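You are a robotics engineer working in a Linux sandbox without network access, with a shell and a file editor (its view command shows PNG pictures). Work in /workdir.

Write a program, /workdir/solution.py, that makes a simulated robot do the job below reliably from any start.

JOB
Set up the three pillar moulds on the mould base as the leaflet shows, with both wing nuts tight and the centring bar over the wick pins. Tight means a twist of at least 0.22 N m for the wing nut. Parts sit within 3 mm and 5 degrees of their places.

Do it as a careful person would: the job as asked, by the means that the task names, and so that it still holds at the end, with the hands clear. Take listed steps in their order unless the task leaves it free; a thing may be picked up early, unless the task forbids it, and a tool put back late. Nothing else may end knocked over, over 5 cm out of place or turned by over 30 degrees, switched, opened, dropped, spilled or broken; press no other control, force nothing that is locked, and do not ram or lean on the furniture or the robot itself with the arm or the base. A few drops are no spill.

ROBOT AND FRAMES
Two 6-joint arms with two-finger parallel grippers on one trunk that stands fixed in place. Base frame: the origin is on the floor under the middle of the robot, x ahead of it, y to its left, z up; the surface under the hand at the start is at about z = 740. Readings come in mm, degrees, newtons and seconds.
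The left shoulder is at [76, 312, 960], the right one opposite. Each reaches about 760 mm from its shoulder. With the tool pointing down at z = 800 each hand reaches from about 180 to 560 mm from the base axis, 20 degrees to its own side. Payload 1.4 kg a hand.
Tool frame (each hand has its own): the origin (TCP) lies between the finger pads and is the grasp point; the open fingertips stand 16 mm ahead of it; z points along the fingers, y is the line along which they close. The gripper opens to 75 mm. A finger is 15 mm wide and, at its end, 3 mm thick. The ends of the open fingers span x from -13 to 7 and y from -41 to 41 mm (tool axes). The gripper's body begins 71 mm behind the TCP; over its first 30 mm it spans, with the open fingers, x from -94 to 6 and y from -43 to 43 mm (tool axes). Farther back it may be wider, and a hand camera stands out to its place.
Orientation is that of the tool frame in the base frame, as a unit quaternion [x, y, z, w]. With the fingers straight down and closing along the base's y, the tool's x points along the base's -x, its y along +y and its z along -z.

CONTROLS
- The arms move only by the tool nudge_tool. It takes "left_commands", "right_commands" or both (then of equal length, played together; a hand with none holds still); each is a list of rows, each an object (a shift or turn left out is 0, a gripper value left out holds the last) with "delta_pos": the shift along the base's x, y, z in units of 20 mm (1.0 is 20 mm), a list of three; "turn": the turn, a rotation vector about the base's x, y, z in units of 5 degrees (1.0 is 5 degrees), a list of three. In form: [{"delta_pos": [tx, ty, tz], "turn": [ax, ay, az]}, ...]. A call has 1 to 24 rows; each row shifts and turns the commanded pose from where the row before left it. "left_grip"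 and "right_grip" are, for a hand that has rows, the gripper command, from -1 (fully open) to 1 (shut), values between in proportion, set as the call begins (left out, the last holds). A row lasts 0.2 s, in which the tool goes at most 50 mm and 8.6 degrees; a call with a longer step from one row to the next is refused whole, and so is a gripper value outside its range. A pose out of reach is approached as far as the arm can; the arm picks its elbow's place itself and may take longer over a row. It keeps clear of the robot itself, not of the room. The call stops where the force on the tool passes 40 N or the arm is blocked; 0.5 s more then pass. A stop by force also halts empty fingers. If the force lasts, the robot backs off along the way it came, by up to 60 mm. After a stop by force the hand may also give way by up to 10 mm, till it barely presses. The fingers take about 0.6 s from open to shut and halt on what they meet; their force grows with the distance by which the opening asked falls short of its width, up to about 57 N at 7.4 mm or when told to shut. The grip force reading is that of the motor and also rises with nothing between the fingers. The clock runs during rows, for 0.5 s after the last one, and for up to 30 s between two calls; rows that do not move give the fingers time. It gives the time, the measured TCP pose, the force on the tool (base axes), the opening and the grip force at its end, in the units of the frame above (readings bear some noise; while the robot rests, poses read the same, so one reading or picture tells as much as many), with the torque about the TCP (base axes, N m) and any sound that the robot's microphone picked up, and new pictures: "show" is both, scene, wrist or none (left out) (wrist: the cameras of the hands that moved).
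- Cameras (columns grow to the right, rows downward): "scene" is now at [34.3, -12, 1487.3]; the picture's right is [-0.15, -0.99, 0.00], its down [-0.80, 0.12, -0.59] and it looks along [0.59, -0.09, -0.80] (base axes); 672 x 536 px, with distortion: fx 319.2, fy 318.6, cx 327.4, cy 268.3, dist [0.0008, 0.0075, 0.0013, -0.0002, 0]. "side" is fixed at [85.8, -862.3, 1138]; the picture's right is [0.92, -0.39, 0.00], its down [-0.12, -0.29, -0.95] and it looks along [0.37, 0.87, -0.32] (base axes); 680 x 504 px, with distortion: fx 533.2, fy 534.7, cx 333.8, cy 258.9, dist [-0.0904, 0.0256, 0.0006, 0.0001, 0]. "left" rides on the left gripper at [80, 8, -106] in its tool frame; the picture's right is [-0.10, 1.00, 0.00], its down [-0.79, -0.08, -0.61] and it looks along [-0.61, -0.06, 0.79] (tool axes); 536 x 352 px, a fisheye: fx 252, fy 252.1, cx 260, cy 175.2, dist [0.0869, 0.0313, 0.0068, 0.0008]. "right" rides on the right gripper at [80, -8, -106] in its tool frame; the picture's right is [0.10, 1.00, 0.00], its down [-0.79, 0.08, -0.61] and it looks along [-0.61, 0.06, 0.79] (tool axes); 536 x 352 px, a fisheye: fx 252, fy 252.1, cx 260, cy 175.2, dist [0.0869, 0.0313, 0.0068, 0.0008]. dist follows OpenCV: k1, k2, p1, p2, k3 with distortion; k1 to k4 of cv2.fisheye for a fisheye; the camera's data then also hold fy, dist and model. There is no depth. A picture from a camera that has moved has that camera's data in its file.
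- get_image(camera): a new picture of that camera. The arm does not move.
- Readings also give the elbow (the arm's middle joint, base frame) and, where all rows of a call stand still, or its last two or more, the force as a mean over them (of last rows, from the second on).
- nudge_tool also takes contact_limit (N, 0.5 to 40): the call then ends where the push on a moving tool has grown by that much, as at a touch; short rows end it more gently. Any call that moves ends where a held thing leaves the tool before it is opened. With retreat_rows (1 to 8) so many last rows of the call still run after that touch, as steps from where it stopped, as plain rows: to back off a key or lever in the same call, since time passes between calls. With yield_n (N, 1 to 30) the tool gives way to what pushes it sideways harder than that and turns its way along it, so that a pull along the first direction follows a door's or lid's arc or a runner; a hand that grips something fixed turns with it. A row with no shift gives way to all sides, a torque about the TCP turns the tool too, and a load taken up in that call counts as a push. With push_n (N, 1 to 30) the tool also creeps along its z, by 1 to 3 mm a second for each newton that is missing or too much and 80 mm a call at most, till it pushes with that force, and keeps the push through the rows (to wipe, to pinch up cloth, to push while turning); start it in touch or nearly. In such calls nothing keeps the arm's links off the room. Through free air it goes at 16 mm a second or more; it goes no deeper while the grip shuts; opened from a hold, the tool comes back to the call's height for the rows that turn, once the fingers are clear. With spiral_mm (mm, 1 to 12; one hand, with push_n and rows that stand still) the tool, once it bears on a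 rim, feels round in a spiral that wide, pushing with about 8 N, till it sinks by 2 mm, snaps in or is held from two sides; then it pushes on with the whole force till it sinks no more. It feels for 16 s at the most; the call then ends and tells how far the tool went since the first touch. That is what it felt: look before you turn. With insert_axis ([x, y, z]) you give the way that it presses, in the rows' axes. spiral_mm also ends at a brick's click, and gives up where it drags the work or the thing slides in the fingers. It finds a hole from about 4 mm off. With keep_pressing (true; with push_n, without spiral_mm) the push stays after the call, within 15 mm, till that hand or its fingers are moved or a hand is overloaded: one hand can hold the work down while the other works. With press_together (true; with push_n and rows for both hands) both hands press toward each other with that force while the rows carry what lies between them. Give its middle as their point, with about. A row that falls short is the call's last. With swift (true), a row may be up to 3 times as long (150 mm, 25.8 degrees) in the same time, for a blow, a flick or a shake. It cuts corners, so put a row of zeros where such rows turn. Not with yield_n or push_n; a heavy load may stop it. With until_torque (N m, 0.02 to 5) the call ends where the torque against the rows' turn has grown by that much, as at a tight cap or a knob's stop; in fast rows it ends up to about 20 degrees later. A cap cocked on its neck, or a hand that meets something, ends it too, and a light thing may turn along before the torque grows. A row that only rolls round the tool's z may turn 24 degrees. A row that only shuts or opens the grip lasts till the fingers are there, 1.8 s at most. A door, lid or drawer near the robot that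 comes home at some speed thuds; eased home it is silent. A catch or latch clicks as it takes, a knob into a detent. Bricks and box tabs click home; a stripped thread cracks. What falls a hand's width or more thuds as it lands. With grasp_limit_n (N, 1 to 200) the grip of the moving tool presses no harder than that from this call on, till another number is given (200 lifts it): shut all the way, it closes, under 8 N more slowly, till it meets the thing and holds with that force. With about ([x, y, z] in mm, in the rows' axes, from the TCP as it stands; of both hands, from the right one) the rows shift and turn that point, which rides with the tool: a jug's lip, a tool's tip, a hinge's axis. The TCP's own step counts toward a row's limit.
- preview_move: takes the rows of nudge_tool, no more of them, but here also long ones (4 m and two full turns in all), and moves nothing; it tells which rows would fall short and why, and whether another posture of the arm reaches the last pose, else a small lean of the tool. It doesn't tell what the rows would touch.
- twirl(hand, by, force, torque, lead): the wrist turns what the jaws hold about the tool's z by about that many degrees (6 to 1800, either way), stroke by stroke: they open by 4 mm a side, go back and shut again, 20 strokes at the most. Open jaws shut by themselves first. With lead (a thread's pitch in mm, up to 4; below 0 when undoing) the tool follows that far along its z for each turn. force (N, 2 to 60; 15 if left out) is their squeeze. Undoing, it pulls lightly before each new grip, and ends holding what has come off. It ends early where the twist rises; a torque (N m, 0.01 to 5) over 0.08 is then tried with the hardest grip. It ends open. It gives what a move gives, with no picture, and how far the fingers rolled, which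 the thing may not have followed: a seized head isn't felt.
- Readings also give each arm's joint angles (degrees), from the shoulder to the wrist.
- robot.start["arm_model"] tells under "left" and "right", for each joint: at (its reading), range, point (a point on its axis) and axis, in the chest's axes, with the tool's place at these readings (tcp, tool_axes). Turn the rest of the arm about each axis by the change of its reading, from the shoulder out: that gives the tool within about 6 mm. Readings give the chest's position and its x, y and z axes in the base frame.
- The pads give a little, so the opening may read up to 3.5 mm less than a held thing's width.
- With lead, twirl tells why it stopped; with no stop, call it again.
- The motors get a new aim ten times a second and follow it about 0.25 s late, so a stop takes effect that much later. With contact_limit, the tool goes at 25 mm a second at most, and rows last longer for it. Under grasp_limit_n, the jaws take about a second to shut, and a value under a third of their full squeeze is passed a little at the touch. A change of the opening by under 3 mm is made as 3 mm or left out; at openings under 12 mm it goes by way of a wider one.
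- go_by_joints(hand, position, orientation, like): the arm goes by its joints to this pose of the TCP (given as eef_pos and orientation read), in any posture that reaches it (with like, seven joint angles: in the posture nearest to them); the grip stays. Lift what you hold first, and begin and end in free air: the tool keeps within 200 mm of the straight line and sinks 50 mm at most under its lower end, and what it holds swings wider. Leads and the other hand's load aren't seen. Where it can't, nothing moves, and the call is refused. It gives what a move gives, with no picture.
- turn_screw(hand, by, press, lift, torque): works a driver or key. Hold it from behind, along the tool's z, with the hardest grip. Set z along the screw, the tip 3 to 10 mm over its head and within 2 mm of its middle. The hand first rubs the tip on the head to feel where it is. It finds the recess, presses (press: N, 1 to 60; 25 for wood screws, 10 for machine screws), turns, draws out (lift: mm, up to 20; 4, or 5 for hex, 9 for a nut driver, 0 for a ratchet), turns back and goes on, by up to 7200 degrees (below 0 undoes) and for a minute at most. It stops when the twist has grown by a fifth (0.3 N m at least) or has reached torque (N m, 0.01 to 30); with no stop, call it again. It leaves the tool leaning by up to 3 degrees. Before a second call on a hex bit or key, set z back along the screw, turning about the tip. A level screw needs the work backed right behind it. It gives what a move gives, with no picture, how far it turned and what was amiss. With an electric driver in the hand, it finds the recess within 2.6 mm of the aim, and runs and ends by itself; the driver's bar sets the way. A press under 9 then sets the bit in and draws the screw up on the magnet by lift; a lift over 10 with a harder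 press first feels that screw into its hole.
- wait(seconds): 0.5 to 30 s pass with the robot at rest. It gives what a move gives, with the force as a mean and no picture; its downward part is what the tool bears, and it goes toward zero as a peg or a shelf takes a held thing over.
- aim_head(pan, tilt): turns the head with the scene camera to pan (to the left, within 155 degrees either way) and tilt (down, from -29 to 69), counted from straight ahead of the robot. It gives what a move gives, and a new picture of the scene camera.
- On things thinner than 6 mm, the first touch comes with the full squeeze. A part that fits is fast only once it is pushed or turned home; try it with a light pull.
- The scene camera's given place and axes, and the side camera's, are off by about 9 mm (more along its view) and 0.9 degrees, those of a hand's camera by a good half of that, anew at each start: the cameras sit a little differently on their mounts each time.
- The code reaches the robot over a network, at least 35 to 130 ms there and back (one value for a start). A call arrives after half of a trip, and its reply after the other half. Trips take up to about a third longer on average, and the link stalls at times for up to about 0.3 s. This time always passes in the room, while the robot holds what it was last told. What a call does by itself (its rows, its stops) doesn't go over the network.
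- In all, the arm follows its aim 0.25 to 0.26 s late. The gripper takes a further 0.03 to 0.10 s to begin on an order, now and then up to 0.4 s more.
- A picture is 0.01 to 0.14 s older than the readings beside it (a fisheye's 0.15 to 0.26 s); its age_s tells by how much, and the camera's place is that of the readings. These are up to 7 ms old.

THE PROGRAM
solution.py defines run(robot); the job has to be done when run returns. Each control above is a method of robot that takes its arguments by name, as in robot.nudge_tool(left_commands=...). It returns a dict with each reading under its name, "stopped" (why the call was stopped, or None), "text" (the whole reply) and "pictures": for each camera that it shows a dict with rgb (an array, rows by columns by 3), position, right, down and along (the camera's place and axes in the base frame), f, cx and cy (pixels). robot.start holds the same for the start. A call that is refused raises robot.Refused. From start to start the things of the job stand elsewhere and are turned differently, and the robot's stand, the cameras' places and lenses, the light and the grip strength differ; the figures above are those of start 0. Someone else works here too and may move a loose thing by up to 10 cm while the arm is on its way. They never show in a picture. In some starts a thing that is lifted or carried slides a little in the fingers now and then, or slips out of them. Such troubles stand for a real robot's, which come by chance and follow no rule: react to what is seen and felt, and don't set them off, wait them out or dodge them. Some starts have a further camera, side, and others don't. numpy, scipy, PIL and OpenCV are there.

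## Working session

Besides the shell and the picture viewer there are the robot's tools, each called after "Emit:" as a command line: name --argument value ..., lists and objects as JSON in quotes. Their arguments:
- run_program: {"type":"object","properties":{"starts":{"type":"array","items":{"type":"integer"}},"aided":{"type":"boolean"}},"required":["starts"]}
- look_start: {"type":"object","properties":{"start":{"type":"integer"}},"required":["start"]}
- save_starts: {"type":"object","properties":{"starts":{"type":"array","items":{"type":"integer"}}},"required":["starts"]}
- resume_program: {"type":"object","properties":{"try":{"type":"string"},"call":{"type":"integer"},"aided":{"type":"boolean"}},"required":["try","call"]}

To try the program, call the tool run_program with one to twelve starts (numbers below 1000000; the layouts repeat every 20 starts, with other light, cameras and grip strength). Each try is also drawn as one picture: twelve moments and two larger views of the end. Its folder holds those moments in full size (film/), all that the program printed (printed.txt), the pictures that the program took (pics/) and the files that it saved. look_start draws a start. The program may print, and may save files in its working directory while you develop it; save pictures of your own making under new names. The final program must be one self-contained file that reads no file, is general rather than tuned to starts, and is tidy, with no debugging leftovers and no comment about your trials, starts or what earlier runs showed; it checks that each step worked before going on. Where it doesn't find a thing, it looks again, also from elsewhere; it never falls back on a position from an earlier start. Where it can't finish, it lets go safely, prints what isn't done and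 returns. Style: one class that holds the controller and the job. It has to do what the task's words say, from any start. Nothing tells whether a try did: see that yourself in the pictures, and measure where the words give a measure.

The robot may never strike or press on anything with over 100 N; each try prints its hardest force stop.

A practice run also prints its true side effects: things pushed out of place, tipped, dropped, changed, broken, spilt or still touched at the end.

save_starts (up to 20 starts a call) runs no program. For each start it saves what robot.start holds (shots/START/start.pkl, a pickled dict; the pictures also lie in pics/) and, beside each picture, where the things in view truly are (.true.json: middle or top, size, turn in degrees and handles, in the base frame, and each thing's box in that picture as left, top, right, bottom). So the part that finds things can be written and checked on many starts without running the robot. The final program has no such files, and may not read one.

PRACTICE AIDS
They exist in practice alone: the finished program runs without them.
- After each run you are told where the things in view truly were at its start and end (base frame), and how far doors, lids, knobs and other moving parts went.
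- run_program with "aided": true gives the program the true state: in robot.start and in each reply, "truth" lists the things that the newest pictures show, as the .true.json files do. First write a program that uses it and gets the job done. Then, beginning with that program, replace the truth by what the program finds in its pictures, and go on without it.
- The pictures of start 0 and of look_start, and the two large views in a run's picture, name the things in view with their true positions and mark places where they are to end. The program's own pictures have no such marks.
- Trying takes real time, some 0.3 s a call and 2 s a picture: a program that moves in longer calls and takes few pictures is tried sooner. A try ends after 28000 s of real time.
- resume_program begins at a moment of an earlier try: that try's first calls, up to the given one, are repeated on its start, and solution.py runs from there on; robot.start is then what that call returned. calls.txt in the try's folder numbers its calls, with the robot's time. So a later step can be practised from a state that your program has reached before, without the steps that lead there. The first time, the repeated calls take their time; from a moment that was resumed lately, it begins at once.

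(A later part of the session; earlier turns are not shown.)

```bash
cd /workdir; cat src/ctl.py
```

```text
from seek import *
#--
# The robot and its job

ERROR_SPREAD = np.array([[5, 5, 12, .8, .8, .8],  # the camera's mount
                         [.7, .7, .7, 2.5, 2, 2.5],  # the joints' zeros
                         [.1, .04, .04, .25, .3, .3],  # their sag
                         [8, 8, 3, .5, .4, .1]])  # the arm's foot
PLAY = np.array([.1, 0, 0, 0, 0, .07])
FRICTION = np.array([.11, .3, .18, .22, .22, .19])  # by how many degrees the joints lag
FINGER = np.array([(6.5, 17.5, -36), (6.5, 7.05, -11), (6.5, 2.2, 16), (6.5, 0, 16), (-7.6, 0, 16), (-20.8, 0, 0),
                   (-34.7, 0, -24)])
BACK = 45.  # how far behind a grasp the hand stops to look
TALL = BOARD + 80  # the top of a loose tube
TIGHT = .42  # N m as the wrist reads it, with room for its friction
ASIDE = np.array([(0, 0), (0, 0), (1.8, 0), (-1.8, 0), (0, 1.4), (0, -1.4), (3.4, 0), (-3.4, 0),
                  (2, 2), (-2, 2), (-2, -2), (2, -2)])  # where a part feels for its place
Setback = RuntimeError


class Moulds:
    """The controller and the job. A step that fails raises a Setback, and is then begun again from a new look."""

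    def __init__(self, robot):
        self.robot, self.now = robot, robot.start
        self.arms = self.left, self.right = [make_arm(robot.start, side) for side in ('left', 'right')]
        for arm, other in self.arms, self.arms[::-1]:
            arm.neighbour = np.array([other.points[0], put(forward(other, other.parked), -45 * X)])[:, :2]
            arm.cast = colour_cast(robot.start['pictures'][arm.side])
            arm.view = make_view(robot.start['pictures'][arm.side], arm.cast)
            arm.given = inv(reading(self.now, arm.side)) @ arm.view.T
            arm.q = np.array(self.now[arm.side + '_joint angles'])[JOINTS]
            arm.play, arm.lead = np.zeros((2, 6))
            arm.opening, arm.held, arm.sights, arm.marks = 75., None, [], []
            set_errors(arm, np.zeros((4, 6)))
        self.chance = np.random.default_rng(0)
        self.errors, self.floor, self.changed = np.zeros(60), TABLE, True
        self.slots = [-69.5, 0, 69.5]
        self.base, self.plate, self.bar = make_base(), make_plate(), make_bar()
        self.boards = [make_board('seal board', ((80, 106), (-95, 95), (9, 31))),
                       make_board('clamp board', *[((x - 3.8, x + 3.8), (-106, 2), (9, 18)) for x in (-60.4, 60.4)])]
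        self.seals = [make_seal(size) for size in SIZES]
        self.pins = [make_pin(size) for size in SIZES]
        self.tubes = [make_tube(size) for size in SIZES]
        self.nuts = [make_nut(x) for x in (-POST, POST)]
        self.parts = [*self.seals, *self.pins, *self.tubes, self.plate, *self.nuts, self.bar]
        self.landmarks = [self.base, *self.boards]
        self.furniture = [make_leaflet(), make_tray()]
        self.shelf = make_thing('shelf', None, [block((-900, -60), (350, 1200), (0, 800))])
        body = [make_thing('trunk', None, [block((-200, 150), (-500, 500), (800, 890))], T=frame())]
        body += [make_thing('shoulder', None, [drum(62, 890, 1010)], T=frame(arm.points[0] * [1, 1, 0]))
                 for arm in self.arms]
        self.things = [*self.landmarks, *self.parts, *self.furniture, self.shelf, *body]

    # Moving

    def call(self, name, **arguments):
        """Use a control and take on its readings; gives why it was stopped, if it was."""
        self.now = getattr(self.robot, name)(**arguments)
        for arm in self.arms:
            q = np.array(self.now[arm.side + '_joint angles'])[JOINTS]
            arm.q, arm.play = q, np.clip(arm.play + arm.q - q, -PLAY, PLAY)
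        return self.now['stopped'] or 'the pose is out of reach' * ('out of reach' in self.now['text'])

    def come_to_rest(self, arm):
        """Wait till the arm has stopped swinging."""
        for _ in range(20):
            before = reading(self.now, arm.side)
            self.call('wait', seconds=.5)
            if norm(gap(reading(self.now, arm.side), before)) < .6:
                break

    def pose(self, arm):
        """Where the tool truly is."""
        return carried(arm, arm.q, arm.play) @ inv(forward(arm, arm.q)) @ reading(self.now, arm.side)

    def steer(self, arm, postures, rest=2, **options):
        """Move the arm's aim through the postures; gives why it was stopped, if it was."""
        aims = [forward(arm, joints(arm, self.pose(arm)) + arm.lead)]
        for q in postures:
            aims += list(between(aims[-1], forward(arm, q), 49, 8.5))
        steps = [gap(B, A) for A, B in zip(aims, aims[1:])] + [np.zeros(6)] * rest
        arm.lead = np.zeros(6)
        for first in range(0, len(steps), 24):
            rows = [{'delta_pos': (d[:3] / 20).tolist(), 'turn': (d[3:] / 5).tolist()} for d in steps[first:first + 24]]
            stopped = self.call('nudge_tool', **{arm.side + '_commands': rows}, **options)
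            if stopped or (first + 24 >= len(steps) and arm.q[2] < 38):
                self.come_to_rest(arm)
            if arm.held:
                self.feel_hold(arm)
            if stopped:
                return stopped
        arm.lead = postures[-1] - joints(arm, self.pose(arm))

    def feel_hold(self, arm):
        """Notice a part that has left the fingers, and may then have dropped into its place, or has turned in them."""
        held, opening = arm.held, self.now[arm.side + '_opening']
        if opening < 1:
            home, arm.held = self.base.T @ held.part.home, None
            held.part.T = home if norm((self.pose(arm) @ held.T - home)[:2, 3]) < 50 else None
            raise Setback('it slipped out of the fingers')
        if opening < held.width - 3:
            held.width = opening
            raise Setback('it has turned in the fingers')

    def follow(self, arm, path, rest=2, touch=False, pace=2.5, **options):
        """Lead the tool through the poses, allowing for the lag that friction gives each joint.

        The elbow turns by pace degrees a row at most. A stretched arm swings, so it goes slower and in a move of its
        own. With touch, the tool may bear on something and keeps its push."""
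        q = joints(arm, np.r_[[self.pose(arm)], path])
        counts = abs(np.diff(q[:, 2])) / np.interp(q[1:, 2], [25, 60], [pace / 2, pace])
        q = np.concatenate([q[:1], *(np.linspace(a, b, int(n) + 2)[1:] for a, b, n in zip(q, q[1:], counts))])
        lags = [np.clip(arm.lead, -FRICTION, FRICTION)]
        for step in np.diff(q, axis=0):
            lags.append(np.clip(lags[-1] + 3 * step, -FRICTION, FRICTION))
        stretched = q[:-1, 2] < (46 if q[:, 2].min() < 36 and np.ptp(q[:, 2]) > 25 else 0)
        for leg in np.split((q + lags - lags[0] + arm.lead)[1:], 1 + np.flatnonzero(np.diff(stretched))):
            stopped = self.steer(arm, leg, rest, **options)
            short = norm((carried(arm, leg[-1]) - self.pose(arm))[:3, 3])
            if stopped and (options or 'force' in stopped or short > 25):
                break
            stopped = None
        if not touch:
            arm.lead = np.clip(arm.lead, -FRICTION, FRICTION)
            if stopped and not options:
                raise Setback(stopped)
        return stopped

    def bear(self, arm, T, point, force, shake=0., drift=0.):
        """Aim at a pose so that the arm pushes there with a force, circling sideways so that nothing jams."""
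        q = joints(arm, T)
        start, end = joints(arm, self.pose(arm)) + arm.lead, q + drift + strain(arm, q, put(T, point), force)
        way = np.array([(start + end) / 2, end])
        if shake:
            radius = np.array([.5, 1, 1, 1, 1, 1, 1, .8, .6, .3, 0])[:, None] * shake
            a = np.radians(np.arange(len(radius)) * 60)
            circle = joints(arm, frames(T[:3, 3] + radius * np.c_[np.cos(a), np.sin(a), 0 * a], T[:3, :3])) - q
            way = np.r_[way[:1], end + circle]
        return self.steer(arm, way, 1)

    def relax(self, arm):
        """Take the load off the arm where it stands."""
        self.bear(arm, self.pose(arm), np.zeros(3), np.zeros(3))

    def line(self, arm, T, step=8., **options):
        return self.follow(arm, between(self.pose(arm), T, step, step / 2), **options)

    def settle(self, arm, T, within=1., tries=4, point=(0, 0, 0)):
        """Go to a pose near by, and make up for the joints' softness till the tool's point is there."""
        for _ in range(tries):
            at = self.pose(arm)
            if norm((put(T, point) - put(at, point)) * [1, 1, .5]) < within and norm(gap(T, at)[3:]) < 1:
                break
            self.line(arm, T)

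    def back_off(self, arm, back=BACK):
        """Draw the hand back along its fingers, less far where the arm would come to its limits."""
        way = self.pose(arm) @ frames(np.outer(np.linspace(-back, -20, 6), Z), np.eye(3))
        self.line(arm, way[np.minimum(room(arm, joints(arm, way)), 0).argmax()], 10)

    def grip(self, arm, opening, force=200):
        """Set the fingers; gives the opening that they reach."""
        arm.opening = float(round(opening))
        order = {arm.side + '_commands': [{}], arm.side + '_grip': 1 - arm.opening / 37.5}
        self.call('nudge_tool', **order, grasp_limit_n=force)
        return self.now[arm.side + '_opening']

    def clearance(self, arm, poses, opening=None, skip=None, touch=False, floor=TABLE):
        """The least distance of the hand, and of what it holds, from the things around, for each pose."""
        balls = hand_balls(arm.opening if opening is None else opening)
        if touch:
            balls = balls - np.outer(np.interp(balls[:, 2], [-15, 5], [0, 4]), [0, 0, 0, 1])
        if arm.held:
            skip = arm.held.part
            edges = put(arm.held.T, np.concatenate([s.edges[::5, :3] for s in skip.shape if s.sign > 0]))
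            balls = np.r_[balls, np.insert(edges[::1 + len(edges) // 150], 3, 1, axis=1)]
        P = np.einsum('nij,mj->nmi', poses[:, :3, :3], balls[:, :3]) + poses[:, None, :3, 3]
        motor = [[*(arm.wrist + (arm.points[4] - arm.wrist) * k), 1] for k in (1, 1.7)]
        P = np.concatenate([P, (links(arm, inverse(arm, poses))[3] @ np.transpose(motor))[:, :3].swapaxes(1, 2)], 1)
        radius = np.r_[balls[:, 3], 40, 40]
        return np.minimum(self.least_gap(P, radius, skip), (P[..., 2] - radius).min(1) - np.maximum(floor, self.floor))

    def headroom(self, arm, poses, opening, skip):
        """The least distance from the tall loose parts of a hand that sinks under each pose as it moves off."""
        balls = hand_balls(opening)
        P = np.einsum('nij,mj->nmi', poses[:, :3, :3], balls[:, :3]) + poses[:, None, :3, 3] - 10 * Z
        tall = [p for p in self.tubes + self.pins
                if p.T is not None and not p.seated and p is not skip and abs(p.T[2, 2]) > .5]
        return np.min([np.full(len(P), 99.), *((distance(p, P) - balls[:, 3]).min(1) for p in tall)], 0)

    def least_gap(self, P, radius, skip):
        """The least distance from the things for each row of balls."""
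        least = (P[..., 2] - TABLE - radius).min(1)
        middle = P.mean(1)
        size = norm(P - middle[:, None], axis=2).max(1)
        for thing in self.things:
            if thing.T is not None and thing is not skip:
                near = distance(thing, middle) < size + np.minimum(least, 60) + np.max(radius)
                if near.any():
                    least[near] = np.minimum(least[near], (distance(thing, P[near]) - radius).min(1))
        return least

    def raised(self, arm, T, rise, least=2.):
        """The posture with the tool that much higher, drawn toward the shoulder as far as its reach needs."""
        inward = unit((arm.points[0] - T[:3, 3]) * [1, 1, 0])
        q = joints(arm, frames(T[:3, 3] + Z * rise + np.outer(np.arange(0, 200, 10), inward), T[:3, :3]))
        fine = np.flatnonzero(room(arm, q) > least)
        return q[fine[0]] if len(fine) else joints(arm, T)

    def travel(self, arm, T, margin=20.):
        """Go to a pose by the lowest way that keeps clear of the things."""
        best, ends = None, [(E, min(2, room(arm, joints(arm, E)) - .1)) for E in (self.pose(arm), T)]
        for height in (0, 830, 870, 910, 950, 990, 1030, 1070):
            tops = [self.raised(arm, E, max(0, height - E[2, 3]), least) for E, least in ends]
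            stations = [joints(arm, self.pose(arm)), *tops, joints(arm, T)]
            q = np.concatenate([np.linspace(a, b, 41) for a, b in zip(stations, stations[1:])])
            path = carried(arm, q)
            effort = np.maximum(norm(np.diff(path[:, :3, 3], axis=0), axis=1) / 38,
                                norm(turn_of(path[1:, :3, :3] @ path[:-1, :3, :3].swapaxes(1, 2)), axis=1) / 7)
            effort = np.r_[0, effort.cumsum()] + 1e-9 * np.arange(len(q))

            def sampled(n):
                return carried(arm, np.transpose([np.interp(np.linspace(0, effort[-1], n), effort, j) for j in q.T]))
            path = sampled(int(effort[-1] * 3) + 3)
            away = path[:, None, :3, 3] - path[[0, -1], :3, 3]
            free = self.clearance(arm, path, floor=np.where(norm(away[..., :2], axis=2).min(1) > 80, TALL - 15, TABLE))
            away = norm(away, axis=2) * .3
            spare = (free - np.minimum(margin, (free[[0, -1]] + away - 1).min(1))).min()
            if best is None or spare > best[0]:
                best = spare, sampled(int(effort[-1]) + 2)[1:]
            if spare >= 0:
                break
        return self.follow(arm, best[1], rest=3, pace=12)

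    def park(self, arm):
        self.travel(arm, carried(arm, arm.parked))

    def make_way(self, arm):
        """Get the other arm out of this one's way."""
        other = self.left if arm is self.right else self.right
        if abs(other.q[1:5] - FOLDED).max() > 10:
            self.park(other)
        return arm

    def nearest(self, point):
        """The arm that is nearest to a point, with the other out of its way."""
        return self.make_way(min(self.arms, key=lambda arm: norm(arm.points[0] - point)))

    def fold(self, arm):
        """Draw the hand in toward its shoulder, so that it swings clear of the furniture at the side."""
        self.follow(arm, carried(arm, np.linspace(arm.q, [arm.q[0], *FOLDED, arm.q[5]], 7)[1:]), rest=0, pace=12)

    # Seeing

    def around(self, thing, T, skip=()):
        """The shapes and poses of the things that may hide a part of this one at T."""
        return [(t.shape, t.T) for t in self.things if t is not thing and t.T is not None and t.shape
                and all(t is not s for s in skip) and distance(t, T[None, :3, 3])[0] < (150 if thing.grasps else 240)]

    def refit(self, thing, views, reach, doubt, slack=.01, mates=(), **tries):
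        """Find a thing near its pose; mates are things that are fixed to it."""
        others, mates = self.around(thing, thing.T, mates), [(t.shape, inv(thing.T) @ t.T) for t in mates]
        T = slide(views, thing.shape, thing.T, reach, others, mates, **tries)
        fits = [fit(views, thing.shape, S, doubt, others, prior=thing.T, slack=slack, mates=mates)
                for S in (T, thing.T)]
        return max(fits, key=lambda f: f.score - .004 * ((gap(f.T, thing.T) / doubt) ** 2).sum())

    def blind(self, arm):
        """The part of the hand's picture that the hand itself may fill."""
        hand = np.zeros(arm.view.size[::-1], np.uint8)
        finger = np.r_[FINGER, [(-70, 0, -40), (6.5, 0, -71), (6.5, 32, -60)]] + Y * self.now[arm.side + '_opening'] / 2
        body = [(x, y, z) for x in (-94, 10) for y in (-75, 0, 75) for z in (-58, -110)]
        for points in (finger, finger * [1, -1, 1], body):
            cv2.fillConvexPoly(hand, cv2.convexHull(lens(arm.view, put(inv(arm.mount), points)).astype(np.int32)), 1)
        return cv2.dilate(hand, np.ones((9, 9)))

    def snap(self, arm):
        """A picture of the hand's camera."""
        self.come_to_rest(arm)
        v = make_view(self.robot.get_image(camera=arm.side)['pictures'][arm.side], arm.cast)
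        v.T = self.pose(arm) @ arm.mount
        if arm.held:
            arm.held.part.T = self.pose(arm) @ arm.held.T
        dark = (v.smooth.max(2) < .55 * v.level) & (np.ptp(v.smooth, axis=2) < .12 * v.level)
        hand = cv2.morphologyEx(self.blind(arm) & dark, cv2.MORPH_OPEN, np.ones((3, 3)))
        v.free = 1 - cv2.dilate(hand, np.ones((7, 7)))
        return v

    def look(self, arm, at, trust=12):
        """A picture of a place; the base or the board next to it shows where the hand is, better than the joints do.

        If they differ by more than trust (mm), it is the landmark that has moved."""
        arm.foot = arm.stand
        v = self.snap(arm)
        mark = min(self.landmarks, key=lambda t: distance(t, at[None])[0])
        riders = [p for p in self.parts if p.T is not None
                  and (p.seated if mark is self.base else distance(mark, p.T[None, :3, 3])[0] < 10)]
        mates = [p for p in riders if p.seated and p.kind in ('seal', 'plate')]

        def shift(found):
            d = gap(found.T, mark.T) * [1, 1, 0, 0, 0, 1]
            return d, norm(d * [1, 1, 0, 0, 0, 3])
        found = self.refit(mark, [v], 9, [2, 2, 2, .4, .4, .4], mates=mates)
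        lost = found.score < .5 and found.seen > 400
        if lost or shift(found)[1] > trust:
            loose = self.refit(mark, [v], 75 if lost else 15, [40, 40, 2, .4, .4, 15], mates=mates,
                               turns=range(-20, 21, 5) if lost else (-3, 0, 3), level=True)
            d, size = shift(loose)
            if size > trust and loose.seen > 400 and loose.score > max(.55, found.score + (.1 if size > 15 else -.02)):
                found, motion = loose, moved(mark.T, d) @ inv(mark.T)
                for thing in mark, *riders:
                    thing.T = motion @ thing.T
                if arm.held and mark is self.base:
                    raise Setback('the base has moved')
        v.placed = found.score > .45
        if v.placed:
            arm.foot = mark.T @ inv(found.T) @ arm.foot
        v.T = self.pose(arm) @ arm.mount
        return v

    def vantages(self, arm, target, ranges, margin):
        """Tool poses that look at a point, the most upright first."""
        azimuth = angle(Z, X, target - arm.points[0])
        side, tilt, roll, stand = spread(range(-75, 76, 25), range(0, 61, 15), range(-135, 136, 45), ranges)
        R = pointing(azimuth + side, tilt, roll)
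        poses = frames(target - R[:, :, 2] * stand[:, None], R)[np.argsort(tilt + abs(roll) + abs(side), kind='stable')]
        poses = poses[(room(arm, joints(arm, poses)) > 6) & (poses[:, :3, :3] @ arm.mount[:3, 3] @ Z > 20)]
        return poses[self.clearance(arm, poses) > margin]

    def outlooks(self, arm, middle, count):
        """High tool poses that together show all the table around a point from several sides."""
        poses = np.concatenate([self.vantages(arm, middle + 90 * d, (230, 290), 40) for d in ring(1, 0, n=4)])
        eyes = poses @ arm.mount
        x, y = spread(*[np.arange(-240, 241, 40)] * 2)
        ground = np.c_[x, y, 0 * x] + middle
        C = np.einsum('nmi,nij->nmj', ground - eyes[:, None, :3, 3], eyes[:, :3, :3])
        worth = sample(np.pad(1 - self.blind(arm)[1:-1, 1:-1], 1), lens(arm.view, C)) * np.minimum(
            350 * (eyes[:, 2, 3:] - TABLE) / (C * C).sum(2), 1)
        need, chosen = np.exp(-(x * x + y * y) / 300 ** 2), []
        for _ in range(count):
            chosen.append((worth @ need).argmax())
            need *= 1 - .6 * worth[chosen[-1]]
            worth *= np.minimum(norm(eyes[:, :3, 3] - eyes[chosen[-1], :3, 3], axis=1, keepdims=True) / 120, 1)
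        return poses[sorted(chosen, key=lambda i: joints(arm, poses[i])[5])]

    def adjust(self, guesses):
        """Fit the arms' errors and the landmarks' places to all sights of them and of the fingers."""
        def misses(x):
            places = x[48:].reshape(3, 4)
            for mark, guess, d in zip(self.landmarks, guesses, places):
                mark.T = moved(guess, np.r_[d[:3], 0, 0, d[3]])
            shared = places.mean(0) * [1, 1, 0, 0]
            out = [shared / 20, ((places - shared) / [10, 10, .3, 4]).ravel()]
            for arm, errors in zip(self.arms, x[:48].reshape(2, 4, 6)):
                set_errors(arm, errors)
                out.append((errors / ERROR_SPREAD).ravel())
                if arm.sights:
                    sights = [(s.q, s.play, s.rest, s.T, s.weight, s.mark.T) for s in arm.sights]
                    q, play, rest, seen, weight, known = map(np.array, zip(*sights))
                    miss = gap(carried(arm, q, play) @ rest @ arm.mount @ seen, known)
                    out.append((weight @ miss[..., None]).ravel())
                for m in arm.marks:
                    out.append(((lens(m.view, put(inv(arm.mount), m.P)) - m.uv) * m.normal).sum(1) * m.weight)
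            return np.concatenate(out)
        self.errors = least_squares(misses, self.errors, loss='soft_l1', f_scale=2, max_nfev=7).x
        return misses(self.errors)

    def sight(self, arm, s, reach):
        """Note where a shot shows its landmark, and which way round the base fits it better."""
        v, shape = s.view, s.mark.shape
        v.T = carried(arm, s.q, s.play) @ s.rest @ arm.mount
        T = slide([v], shape, s.mark.T, reach, turns=(-4, 0, 4))
        depths = [slide([v], shape, frame((T - v.T)[:3, 3] * nearer) @ T, 9, turns=(-2, 0, 2))
                  for nearer in (-.06, -.03, .03)]

        def best(guesses):
            return best_of(fit([v], shape, T, [20] * 3 + [5] * 3, reaches=(6, 5, 3, 2, 2)) for T in guesses)
        found, s.reversed = best([s.mark.T, T, *depths]), 0.
        if s.mark is self.base:
            other = best([found.T @ ROUND[12]])
            other.T, s.reversed = other.T @ ROUND[12], other.score - found.score
            found = other if s.reversed > 0 else found
        if found.score > .5 and found.seen > 500:
            doubt = 4 * np.linalg.inv(found.info) + np.diag([.4, .4, .4, .12, .12, .15]) ** 2
            s.T, s.weight = inv(v.T) @ found.T, np.linalg.cholesky(np.linalg.inv(doubt)).T
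            arm.sights.append(s)

    def mark_fingers(self, arm, v, opening, reach):
        """Where the view shows the edges of the fingers."""
        points = FINGER + Y * (opening / 2 + .5)
        P, along = np.concatenate([
            [np.linspace(a, b, 2 * n + 1)[1::2], np.tile(unit(b - a), (n, 1))]
            for i, n in ((0, 14), (1, 10), (2, 3), (4, 9), (5, 10))
            for a, b in (points[i:i + 2], points[i:i + 2] * [1, -1, 1])], 1)
        uv = lens(v, put(inv(arm.mount), P))
        normal = unit((lens(v, put(inv(arm.mount), P + along / 10)) - uv)[:, ::-1] * [1, -1])
        edges = Bag(uv=uv, normal=normal, line=np.zeros(len(P), bool), channels=np.array([CHANNELS[None]]))
        offset, weight = match(v, edges, reach)
        return Bag(view=v, P=P, uv=uv + normal * offset[:, None], normal=normal, weight=weight * 2 / reach)

    def round_trip(self, arm):
        """Tool poses that look at the base in postures as unlike each other as can be."""
        far = norm(self.base.T[:2, 3] - arm.points[0, :2]) > 600
        poses = self.vantages(arm, self.base.T[:3, 3] + 40 * Z, (130, 170, 220) if far else (100, 130, 170), 40)
        q = joints(arm, poses) * [2, .5, .5, 1, 1.5, .6]
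        chosen = [0]
        while len(chosen) < min(10, len(q)):
            chosen.append(norm(q[:, None] - q[chosen], axis=2).min(1).argmax())
        return poses[[0] + sorted(chosen[1:], key=lambda i: q[i, 5])]

    def calibrate(self):
        """Look at the boards and the base from many postures, and learn how the arms and cameras truly sit."""
        self.floor, guesses = TALL, [mark.T for mark in self.landmarks]
        rigid = [(thing, thing.T) for thing in (*self.furniture, *self.pins) if thing.T is not None]
        for arm, board in zip(self.arms, self.boards):
            shots = []
            for mark in board, self.base:
                for T in self.outlooks(arm, board.T[:3, 3], 5) if mark is board else self.round_trip(arm):
                    self.travel(arm, T, 35)
                    shots.append(Bag(view=self.snap(arm), mark=mark, q=arm.q, play=arm.play,
                                     rest=inv(forward(arm, arm.q)) @ reading(self.now, arm.side)))
                    self.sight(arm, shots[-1], 60 if len(arm.sights) < 2 else 36)
                    self.adjust(guesses)
                    for thing, first in rigid:
                        thing.T = frame(self.errors[48:].reshape(3, 4)[:, :3].mean(0)) @ first
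            arm.sights = []
            for shot in shots:
                self.sight(arm, shot, 12)
            fingers = make_view({**self.robot.start['pictures'][arm.side],
                                 'rgb': np.percentile([s.view.rgb for s in shots], 75, axis=0).astype(np.uint8)})
            for reach in (10, 6, 4, 2, 2):
                arm.marks = [self.mark_fingers(arm, fingers, 75, reach)]
                self.adjust(guesses)
            for shot in shots:
                del shot.view
            self.park(arm)
            if len(arm.sights) < 7:
                raise Setback(f'the {arm.side} camera does not make out the base and its board')
        if sum(s.reversed for arm in self.arms for s in arm.sights) > 0:
            self.base.T = self.base.T @ ROUND[12]
        self.slots.sort(reverse=bool(self.base.T[1, 0] > 0))
```

```bash
cd /workdir; cat nz.py; echo ------; cat bz.py; echo ------; cat tz3.py; echo ------; cat devtail.py; echo -----; cat all.py; echo ----; cat ed.py; cat dry.py
```

```text
import sys,pickle,numpy as np,importlib.util
np.set_printoptions(precision=1,suppress=True,linewidth=220)
def load(run,call,src='core.py'):
    spec=importlib.util.spec_from_file_location('S',src); S=importlib.util.module_from_spec(spec); spec.loader.exec_module(S)
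    st=pickle.load(open(f'runs/{run}/start.pkl','rb'))
    for p in st['pictures'].values(): p['rgb']=np.full((352,536,3),100,np.uint8)
    m=S.Moulds(S.Bag(start=st)); s=pickle.load(open(f'runs/{run}/state{call}.pkl','rb'))
    m.errors,m.changed,m.slots=s['errors'],s['changed'],s['slots']
    for t,d in zip(m.things,s['things']): vars(t).update(d)
    for a,d in zip(m.arms,s['arms']): vars(a).update(d)
    return S,m
if __name__=='__main__':
    S,m=load('051_start317',993); nut=m.nuts[1]
    for z in 857,853,849:
        T=S.frame([*nut.T[:2,3],z]); print('z',z)
        for arm in m.arms:
            sw=m.sweeps(arm,nut,T); print(arm.side,sw.max(1))
    T=S.frame([*nut.T[:2,3],851])
    for arm in m.arms:
        way=S.screwed(T[:3,3],np.arange(0,360,10))[:,None]@T@np.array([g.T for g in nut.grasps[:12]])
        q,back=S.joints(arm,np.array([way,way@S.frame(-25*S.Z)]))
        cl=m.clearance(arm,way.reshape(-1,4,4),50,nut).reshape(36,12)
        for k in range(12):
            print(arm.side,k,'%3d'%round(np.degrees(np.arccos(-nut.grasps[k].T[2,2]))),' '.join('  R' if S.room(arm,q[i,k])<2 or S.room(arm,back[i,k])<0 else '  c' if cl[i,k]<.5 else '%3d'%min(q[i,k,2],back[i,k,2]+4) for i in range(36)))
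------
from nz import *
S,m=load('051_start307',1291); bar=m.bar
F=pickle.load(open('runs/051_start307/fits.pkl','rb'))
L=open('runs/051_start307/log.txt').read().split('\n')
i=next(i for i,l in enumerate(L) if l.startswith('>> INSPECT centring bar'))
import re
print(L[i-1]); bar.T=F[int(re.search(r'fit#(\d+)',L[i-1]).group(1))]['T']
f=[F[int(re.search(r'fit#(\d+)',l).group(1))] for l in L[i-45:i] if 'centring bar pic' in l]
bar.T=max(f,key=lambda f:f['score'])['T']; print(bar.T)
for t in m.things:
    if t.T is not None and t is not bar: print(t.name,t.T[:3,3],S.distance(t,S.put(bar.T,[[x,0,6] for x in(-70,-30,0,30,70)])))
arm=m.right
for g in bar.grasps:
  for Sm in bar.same:
    P=(bar.T@Sm@g.T)[None]
    q=S.joints(arm,np.array([P[0],P[0]@S.frame(-45*S.Z),S.frame(30*S.Z)@P[0]]))
    balls=S.hand_balls(32); W=S.put(P[0],balls[:,:3])
    near=min((( (S.distance(t,W)-balls[:,3]).min(),t.name) for t in m.things if t.T is not None and t is not bar))
    print(P[0,:3,3],P[0,:3,2].round(2),'room',S.room(arm,q),'clear',m.clearance(arm,P,32,bar),near)
print(m.choices(bar,[bar.T],30)[0].min(-1), m.goals(bar)[0].min(-1))
------
import sys,re,pickle,glob,numpy as np,cv2
sys.path.insert(0,'src')
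from fv import load_run
np.set_printoptions(precision=1,suppress=True,linewidth=220)
ims=[]
for d in sorted(glob.glob('runs/04[568]_start*/log.txt')+glob.glob('runs/051_*/log.txt')):
    run=d[5:-8]; L=open(d).read().split('\n')
    marks=[int(l.split('call ')[1].split()[0]) for l in L if l.startswith('== MARK')]
    if len(marks)<2: continue
    S,m,F,view=load_run(run,'solution.py')
    m.robot=S.Bag(n=0); S.Dev.restore(m,pickle.load(open(f'runs/{run}/state{marks[1]}.pkl','rb')))
    tray=m.furniture[1]
    if tray.T is None: print(run,'none'); continue
    SN=[s for s in pickle.load(open(f'runs/{run}/snaps.pkl','rb')) if marks[0]<s['n']<marks[1]][:10]
    vs=[]
    for s in SN:
        v=view(s['n'],s['side'],s['T']); arm=getattr(m,s['side']); m.now={**m.now,arm.side+'_opening':s['opening']}
        dark=(v.smooth.max(2)<.55*v.level)&(np.ptp(v.smooth,axis=2)<.12*v.level)
        v.free=1-cv2.dilate(cv2.morphologyEx(m.blind(arm)&dark,cv2.MORPH_OPEN,np.ones((3,3))),np.ones((7,7))); vs.append(v)
    out=[]
    for shape in [S.box((-154,154),(-105,105),(38,39),pitch=8,style='top')],:
        T=S.slide(vs,shape,tray.T,24,turns=(-4,-2,0,2,4),level=True)
        f=S._fit(vs,shape,T,[9,9,.3,.2,.2,3],reaches=(6,4,3,2),slack=2)
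        out.append(f"{S.gap(f.T,tray.T)} {f.score:.2f} {f.seen:.0f}")
    print(run,*out,flush=True)
    x,y=np.meshgrid(np.arange(-190,190,1.6),np.arange(140,-140,-1.6)); P=S.put(f.T,np.dstack([x,y,0*x+39]))
    tot,w=0,1e-3
    for v in vs[5:]:
        uv=S.pixel(v,P); I=S.sample(v.rgb.astype(np.float32),uv); k=S.sample(np.pad(v.free[2:-2,2:-2].astype(np.float32),2),uv)
        tot,w=tot+I*k[...,None],w+k[...,None]
    im=(tot/w).astype(np.uint8).copy(); cv2.rectangle(im,(int(36/1.6),int(35/1.6)),(int(344/1.6),int(245/1.6)),(0,160,0),1); cv2.putText(im,f'{run} {f.score:.2f}',(5,12),0,.4,(0,0,255)); ims.append(im)
while len(ims)%5: ims.append(ims[0]*0)
cv2.imwrite('v/a.png',np.vstack([np.hstack(ims[i:i+5]) for i in range(0,len(ims),5)])[...,::-1])
------
import pickle, base64, time as _time, traceback
np.set_printoptions(precision=1, suppress=True, linewidth=200)
LOG, FITS, PICS, BEAR, CALLS, SNAPS = [], [], [], [], [], []
_fit = fit
def fit(views, shape, T, doubt, others=(), reaches=(5, 3, 2, 2), prior=None, **k):
    k['reaches'] = reaches
    if prior is not None: k['prior'] = prior
    f = _fit(views, shape, T, doubt, others, **k)
    m = Dev.me
    name = next((t.name for t in m.things if t.shape is shape), 'tip')
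    FITS.append(dict(name=name, views=[(getattr(v,'n',-1), getattr(v,'side',''), v.T) for v in views], free=[np.packbits(v.free) for v in views] if len(views)<3 else None, T0=k.get('prior', T), T1=T, T=f.T, score=f.score, seen=f.seen, doubt=doubt, k=k,
                     others=[(next((t.name for t in m.things if t.shape is s), '?'), at) for s, at in others]))
    if np.ravel(doubt)[0] != 20: LOG.append(f"   fit#{len(FITS)-1} {name} pic{[getattr(v,'n',-1) for v in views]} score {f.score:.2f} seen {f.seen:.0f} d {gap(f.T, k.get('prior', T))}")
    return f
class Spy:
    def __init__(s, robot): s.r, s.start, s.Refused, s.n, s.last = robot, robot.start, robot.Refused, 0, None
    def __getattr__(s, name):
        def f(**k):
            r = getattr(s.r, name)(**k); s.n += 1; s.last = r
            if name != 'get_image': CALLS.append((s.n, name, k, {a: b for a, b in r.items() if a not in ('pictures', 'truth')}))
            side = k.get('hand') or k.get('camera') or ('left' if 'left_commands' in k else 'right')
            if name != 'get_image' and side in ('left', 'right'):
                LOG.append(f"{s.n} {r['time']} {name[:5]} {side[0]} n{len(k.get(side+'_commands',[]))} { {a:b for a,b in k.items() if 'commands' not in a} or ''} {np.array(r[side+'_eef_pos'])} F{np.array(r[side+'_force'])} o{r[side+'_opening']} {r['stopped'] or ''}"
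                           + ''.join(' | ' + l for l in r['text'].split('\n') if not l.startswith(('time','left_','right_','chest','head pan','left joints','right joints'))))
            return r
        return f
def truth_pose(t, h):
    R = turn(Z * t['yaw'])
    if t['tilt'] > 45 and 'tube' in t['name']: R = R @ turn((X if t['tilt'] > 80 else -Y) * t['tilt'])
    return frame(t['centre'], R) @ frame(-Z * h / 2)
def tilt_of(T): return int(np.degrees(np.arccos(np.clip(T[2, 2], -1, 1))).round())
class Dev(Moulds):
    def __init__(self, robot):
        Dev.me = self; self.truth = []; super().__init__(Spy(robot))
    def note(self, *a): LOG.append('>> ' + ' '.join(str(x) for x in a))
    def tr(self, p, L=None):
        c = middle_of(p, p.T) if p.T is not None else np.zeros(3); L = [t for t in L or self.truth or [] if t['name'].replace('mould ', '') in p.name]
        return L and (lambda t: (t['centre'], t['yaw'], t['tilt']))(min(L, key=lambda t: np.linalg.norm(t['centre'] - c)))
    def est(self, p): return None if p.T is None else (middle_of(p, p.T).round().tolist(), int(angle(Z, X, p.T[:3, 0])), tilt_of(p.T))
    def snap(self, arm):
        v = super().snap(arm); v.n, v.side = self.robot.n, arm.side; PICS.append(v.n); SNAPS.append(dict(n=v.n, side=arm.side, T=v.T, q=arm.q, play=arm.play, read=reading(self.now, arm.side), opening=self.now[arm.side + '_opening'], truth=self.robot.last.get('truth')))
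        self.truth = self.robot.last.get('truth'); return v
    def look(self, arm, at, *a):
        was = [t.T for t in self.landmarks]; v = super().look(arm, at, *a)
        for t, T in zip(self.landmarks, was):
            if t.T is not T: self.note('MOVED', t.name, gap(t.T, T), [(x['centre'], x['yaw']) for x in self.truth or [] if x['name'].endswith(t.name)])
        return v
    def survey(self, afresh):
        n = len(SNAPS); self.note('SURVEY', afresh, [p.name for p in self.parts if p.T is None]); super().survey(afresh)
        L = [t for s in SNAPS[n:] for t in s['truth'] or []]
        for p in self.parts:
            if not p.seated: self.note('  found', p.name, self.est(p), self.tr(p, L))
    def inspect(self, p):
        try: super().inspect(p)
        finally: self.note('INSPECT', p.name, self.est(p), self.tr(p))
    def check_hold(self, arm, v):
        super().check_hold(arm, v); self.note('HOLD', gap(arm.held.T, arm.held.first), self.est(arm.held.part), self.tr(arm.held.part))
    def plan(self, part):
        m = super().plan(part); self.note('PLAN', part.name, m.arm.side, 'cost %.1f' % m.cost, 'final', m.final, 'grasp', next((i for i, g in enumerate(part.grasps) if g is m.grasp), f'rough{m.grasp.width}/{m.grasp.pad[2]:.0f}'), m.start[:3, 3], m.end[:3, 3], 'tilts', 180 - tilt_of(m.start @ m.grasp.T), 180 - tilt_of(m.end @ m.grasp.T), tilt_of(m.end)); return m
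    def miss(self, label, arm, T): self.note(label, gap(self.pose(arm) @ arm.held.T, T), self.now[arm.side + '_force'])
    def hover(self, arm, T, h): super().hover(arm, T, h); self.miss('hover', arm, T)
    def lower(self, arm, T, *a): super().lower(arm, T, *a); self.miss('lower', arm, T)
    def press(self, arm, T, *a): super().press(arm, T, *a); self.miss('press', arm, T)
    def push_home(self, arm, T):
        r = super().push_home(arm, T); self.miss(f'PUSH {r}', arm, T); self.note('  is', self.tr(arm.held.part)); return r
    def thread(self, arm, T):
        r = super().thread(arm, T); self.miss(f'THREAD {r}', arm, T); return r
    def seat(self, arm, T):
        p = arm.held.part
        try: super().seat(arm, T)
        finally: self.note('SEAT', p.name, p.seated, self.est(p), self.tr(p))
    def stroke(self, nut):
        r = super().stroke(nut); self.note('STROKE', r, self.est(nut), self.tr(nut)); return r
    def tips(self, views):
        r = super().tips(views); b = next((t for t in self.truth or [] if t['name'] == 'mould base'), None); L = [t for t in self.truth or [] if t['name'] == 'wick pin']
        true = b and sorted((put(inv(frame(b['centre'], turn(Z * b['yaw']))), t['centre'])[:2].round(1).tolist(), t['tilt']) for t in L)[::-1]
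        self.note('TIPS', *put(inv(self.base.T), r) - [[x, 0, 131] for x in (60, 0, -60)], 'true mid', true); return r
    def line(self, arm, T, step=8., **k):
        r = super().line(arm, T, step, **k)
        if arm.held and arm.held.part is self.bar and step == 3: self.note('  bar', gap(self.pose(arm) @ arm.held.T, T @ arm.held.T), self.now[arm.side + '_force'], self.rel(self.bar))
        return r
    def slip_on(self, arm, T):
        r = super().slip_on(arm, T); self.miss(f'SLIP {r}', arm, T); self.note('  is', self.rel(self.bar)); return r
    def rel(self, p):
        b = next((t for t in self.robot.last.get('truth') or self.truth or [] if t['name'] == 'mould base'), None); t = self.tr(p, self.robot.last.get('truth'))
        return b and t and (put(inv(frame([*b['centre'][:2], 740], turn(Z * b['yaw']))), t[0]), t[1] - b['yaw'], t[2])
    def seat_bar(self, arm, T):
        try: super().seat_bar(arm, T)
        finally: self.note('SEAT bar', self.bar.seated, self.bar.T is not None and gap(inv(self.base.T) @ self.bar.T, self.bar.home), self.rel(self.bar))
    def persist(self, part, step, done):
        if done(): return
        def wrapped(p):
            try: step(p)
            except Setback as e: self.note('SETBACK', p.name, e, 'call', self.robot.n); raise
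        super().persist(part, wrapped, done); self.mark(part.name)
    def state(self):
        return pickle.dumps(dict(n=self.robot.n, errors=self.errors, changed=self.changed, slots=self.slots, things=[{k: v for k, v in vars(t).items() if k in ('T', 'seated', 'tight')} for t in self.things],
                                 arms=[{k: v for k, v in vars(a).items() if k not in ('marks', 'sights', 'held', 'view')} for a in self.arms]))
    def restore(self, s):
        self.robot.n, self.errors, self.changed = s['n'], s['errors'], s['changed']
        self.slots = s.get('slots', self.slots)
        for t, d in zip(self.things, s['things']): vars(t).update(d)
        for a, d in zip(self.arms, s['arms']): vars(a).update(d)
    def mark(self, label):
        self.call('wait', seconds=.5); LOG.append(f'== MARK {label} call {self.robot.n} t {self.now["time"]}'); open(f'state{self.robot.n}.pkl', 'wb').write(self.state()); open('log.txt', 'w').write('\n'.join(LOG) + '\n')
    def get_ready(self):
        if not STATES: super().get_ready(); self.mark('calibrated')
def run(robot):
    t0 = _time.time()
    if STATES:
        robot.start = {**pickle.loads(base64.b64decode(STATES['start'])), **{k: v for k, v in robot.start.items() if k != 'pictures'}}
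        for p in robot.start['pictures'].values(): p['rgb'] = np.full((352, 536, 3), 100, np.uint8)
    open('start.pkl', 'wb').write(pickle.dumps({**robot.start, 'truth': None, 'pictures': {c: {k: v for k, v in p.items() if k != 'rgb'} for c, p in robot.start['pictures'].items()}}))
    m = Dev(robot)
    if STATES: m.restore(pickle.loads(base64.b64decode(STATES['state'])))
    try:
        script(m)
    except Exception:
        print(traceback.format_exc()[-500:])
    open('log.txt', 'w').write('\n'.join(LOG) + '\n'); pickle.dump(FITS, open('fits.pkl', 'wb')); pickle.dump(CALLS, open('calls.pkl', 'wb')); pickle.dump(SNAPS, open('snaps.pkl', 'wb')); pickle.dump(PICS, open('picnums.pkl', 'wb'))
    print('calls', m.robot.n, 'real', round(_time.time() - t0), 'cpu', round(_time.process_time()))
-----
def script(m):
    m.run()
----
def edit(f,*pairs):
    s=open(f).read()
    for a,b in pairs:
        assert s.count(a)==1,(s.count(a),a)
        s=s.replace(a,b,1)
    open(f,'w').write(s)
def cut(f,a,b,new):
    s=open(f).read(); i=s.index(a); j=len(s) if b is None else s.index(b,i); open(f,'w').write(s[:i]+new+s[j:])
from data import *
import solution as S, time
from solution import *
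class Fake:
    class Refused(Exception): pass
    def __init__(s,D):
        s.start=D['start']; s.now=dict(s.start); s.a={h:make_arm(s.start,h) for h in('left','right')}; s.a['left'].neighbour=np.array([[76,-312],[140,-440]]); s.a['right'].neighbour=np.array([[76,312],[220,300]]); s.T={h:reading(s.start,h) for h in s.a}; s.n=0; s.width=0; s.limit=0
    def nudge_tool(s,**k):
        s.now=dict(s.now,stopped=None,text='',time=s.now['time']+.5); s.n+=1
        for h in s.a:
            rows=k.get(h+'_commands',[]); assert len(rows)<=24; s.now['time']+=.2*len(rows)
            for r in rows:
                d=np.r_[np.array(r.get('delta_pos',[0,0,0]))*20,np.array(r.get('turn',[0,0,0]))*5]
                assert np.linalg.norm(d[:3])<50 and np.linalg.norm(d[3:])<8.6,d
                s.T[h]=moved(s.T[h],d); q=inverse(s.a[h],s.T[h]); s.limit,s.where=min((s.limit,getattr(s,"where",())),(room(s.a[h],q),(s.n,h,q.round().tolist())))
                s.now[h+'_joint angles']=list(np.insert(q,2,0))
            s.now[h+'_eef_pos']=s.T[h][:3,3]; s.now[h+'_orientation']=Rotation.from_matrix(s.T[h][:3,:3]).as_quat(); s.now[h+'_ft_torque']=[0,0,1]
            if h+'_grip' in k:
                assert -1<=k[h+'_grip']<=1
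                o=(1-k[h+'_grip'])*37.5; s.now[h+'_opening']=o if o>0 else s.width
        if 'until_torque' in k: s.now['stopped']='the torque'
        return s.now
    def wait(s,**k): return s.now
    def get_image(s,camera): return dict(s.now,pictures=s.start['pictures'],truth=[])
S._fit=lambda views,shape,T,*a,**k:Bag(T=k.get('prior',T),score=.9,seen=999); S.slide=lambda v,s,T,*a,**k:T
def nut_pose(p,t):
    T=frame(R=turn(Z*t['yaw'])@turn(X*t['tilt'])); return frame(t['centre']-middle_of(p,T))@T
class Dry(Dev):
    def get_ready(m):
        D=m.D; g=lambda n:[t for t in D['truth'] if t['name']==n]
        for t,s in zip(m.landmarks,D['state']['things']): t.T=s[0]
        off=np.r_[m.base.T[:2,3]-g('mould base')[0]['centre'][:2],0]
        m.slots.sort(reverse=bool(m.base.T[1,0]>0)); m.rack_pins(); m.shelf.T=m.boards[0].T; L=g('mould leaflet')[0]
        m.furniture[0].T=frame([*L['centre'][:2],740]+off,turn(Z*wrap(L['yaw'],90)))@frame(-96.5*X); m.furniture[1].T=frame(m.boards[1].T[:3,3]+[230,-215,0])
        for p in m.seals+m.tubes+[m.plate,m.bar]:
            t=[t for t in D['truth'] if t['name'].replace('mould ','')==p.name][0]; p.T=frame(off)@truth_pose(t,np.ptp(corners(p)[:,2]))
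        for p,t in zip(m.nuts,g('wing nut')): p.T=frame(off)@nut_pose(p,t)
        m.changed=False
        for a in m.arms: m.park(a)
    def take(m,arm,part,g,f): m.robot.r.width=g.width; super().take(arm,part,g,f)
    def tumble(m,part,*a): return Bag(T=part.T,score=.9)
    def laid(m,p,T): return (super().laid(p,T)[0] if p.kind=='nut' and 10<tilt_of(T)<45 else T),True
    def press(m,arm,T,*a): m.hover(arm,T,0)
    def thread(m,arm,T): super().thread(arm,T); return True
    def slip_on(m,arm,T): super().slip_on(arm,T); m.hover(arm,T,0); return True
    def mark(m,l): pass
    def set_down(m,arm,T): p=arm.held.part; super().set_down(arm,T); p.T=T
os.makedirs('tmp/fake',exist_ok=True); os.chdir('tmp/fake')
for i in map(int,sys.argv[1:]):
    LOG.clear(); D=load(i); f=Fake(D); m=Dry(f); m.D=D; t=time.time(); m.run()
    print(i,round(time.time()-t),f.n,round(f.now['time']),round(f.limit),f.where if f.limit<-4 else "",' '.join((lambda w:w[-1][:2]+w[0][0]+':'+l.split('cost ')[0].split()[-1][0]+l.split('cost ')[1].split()[0]+('' if 'True' in l else 'R' if 'rough' in l else '*'))(l[8:].split(' left')[0].split(' right')[0].split()) for l in LOG if l.startswith('>> PLAN')),flush=True)
    open(f'log{i}.txt','w').write('\n'.join(LOG)); pickle.dump(CALLS,open(f"calls{i}.pkl","wb")); CALLS.clear()
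```

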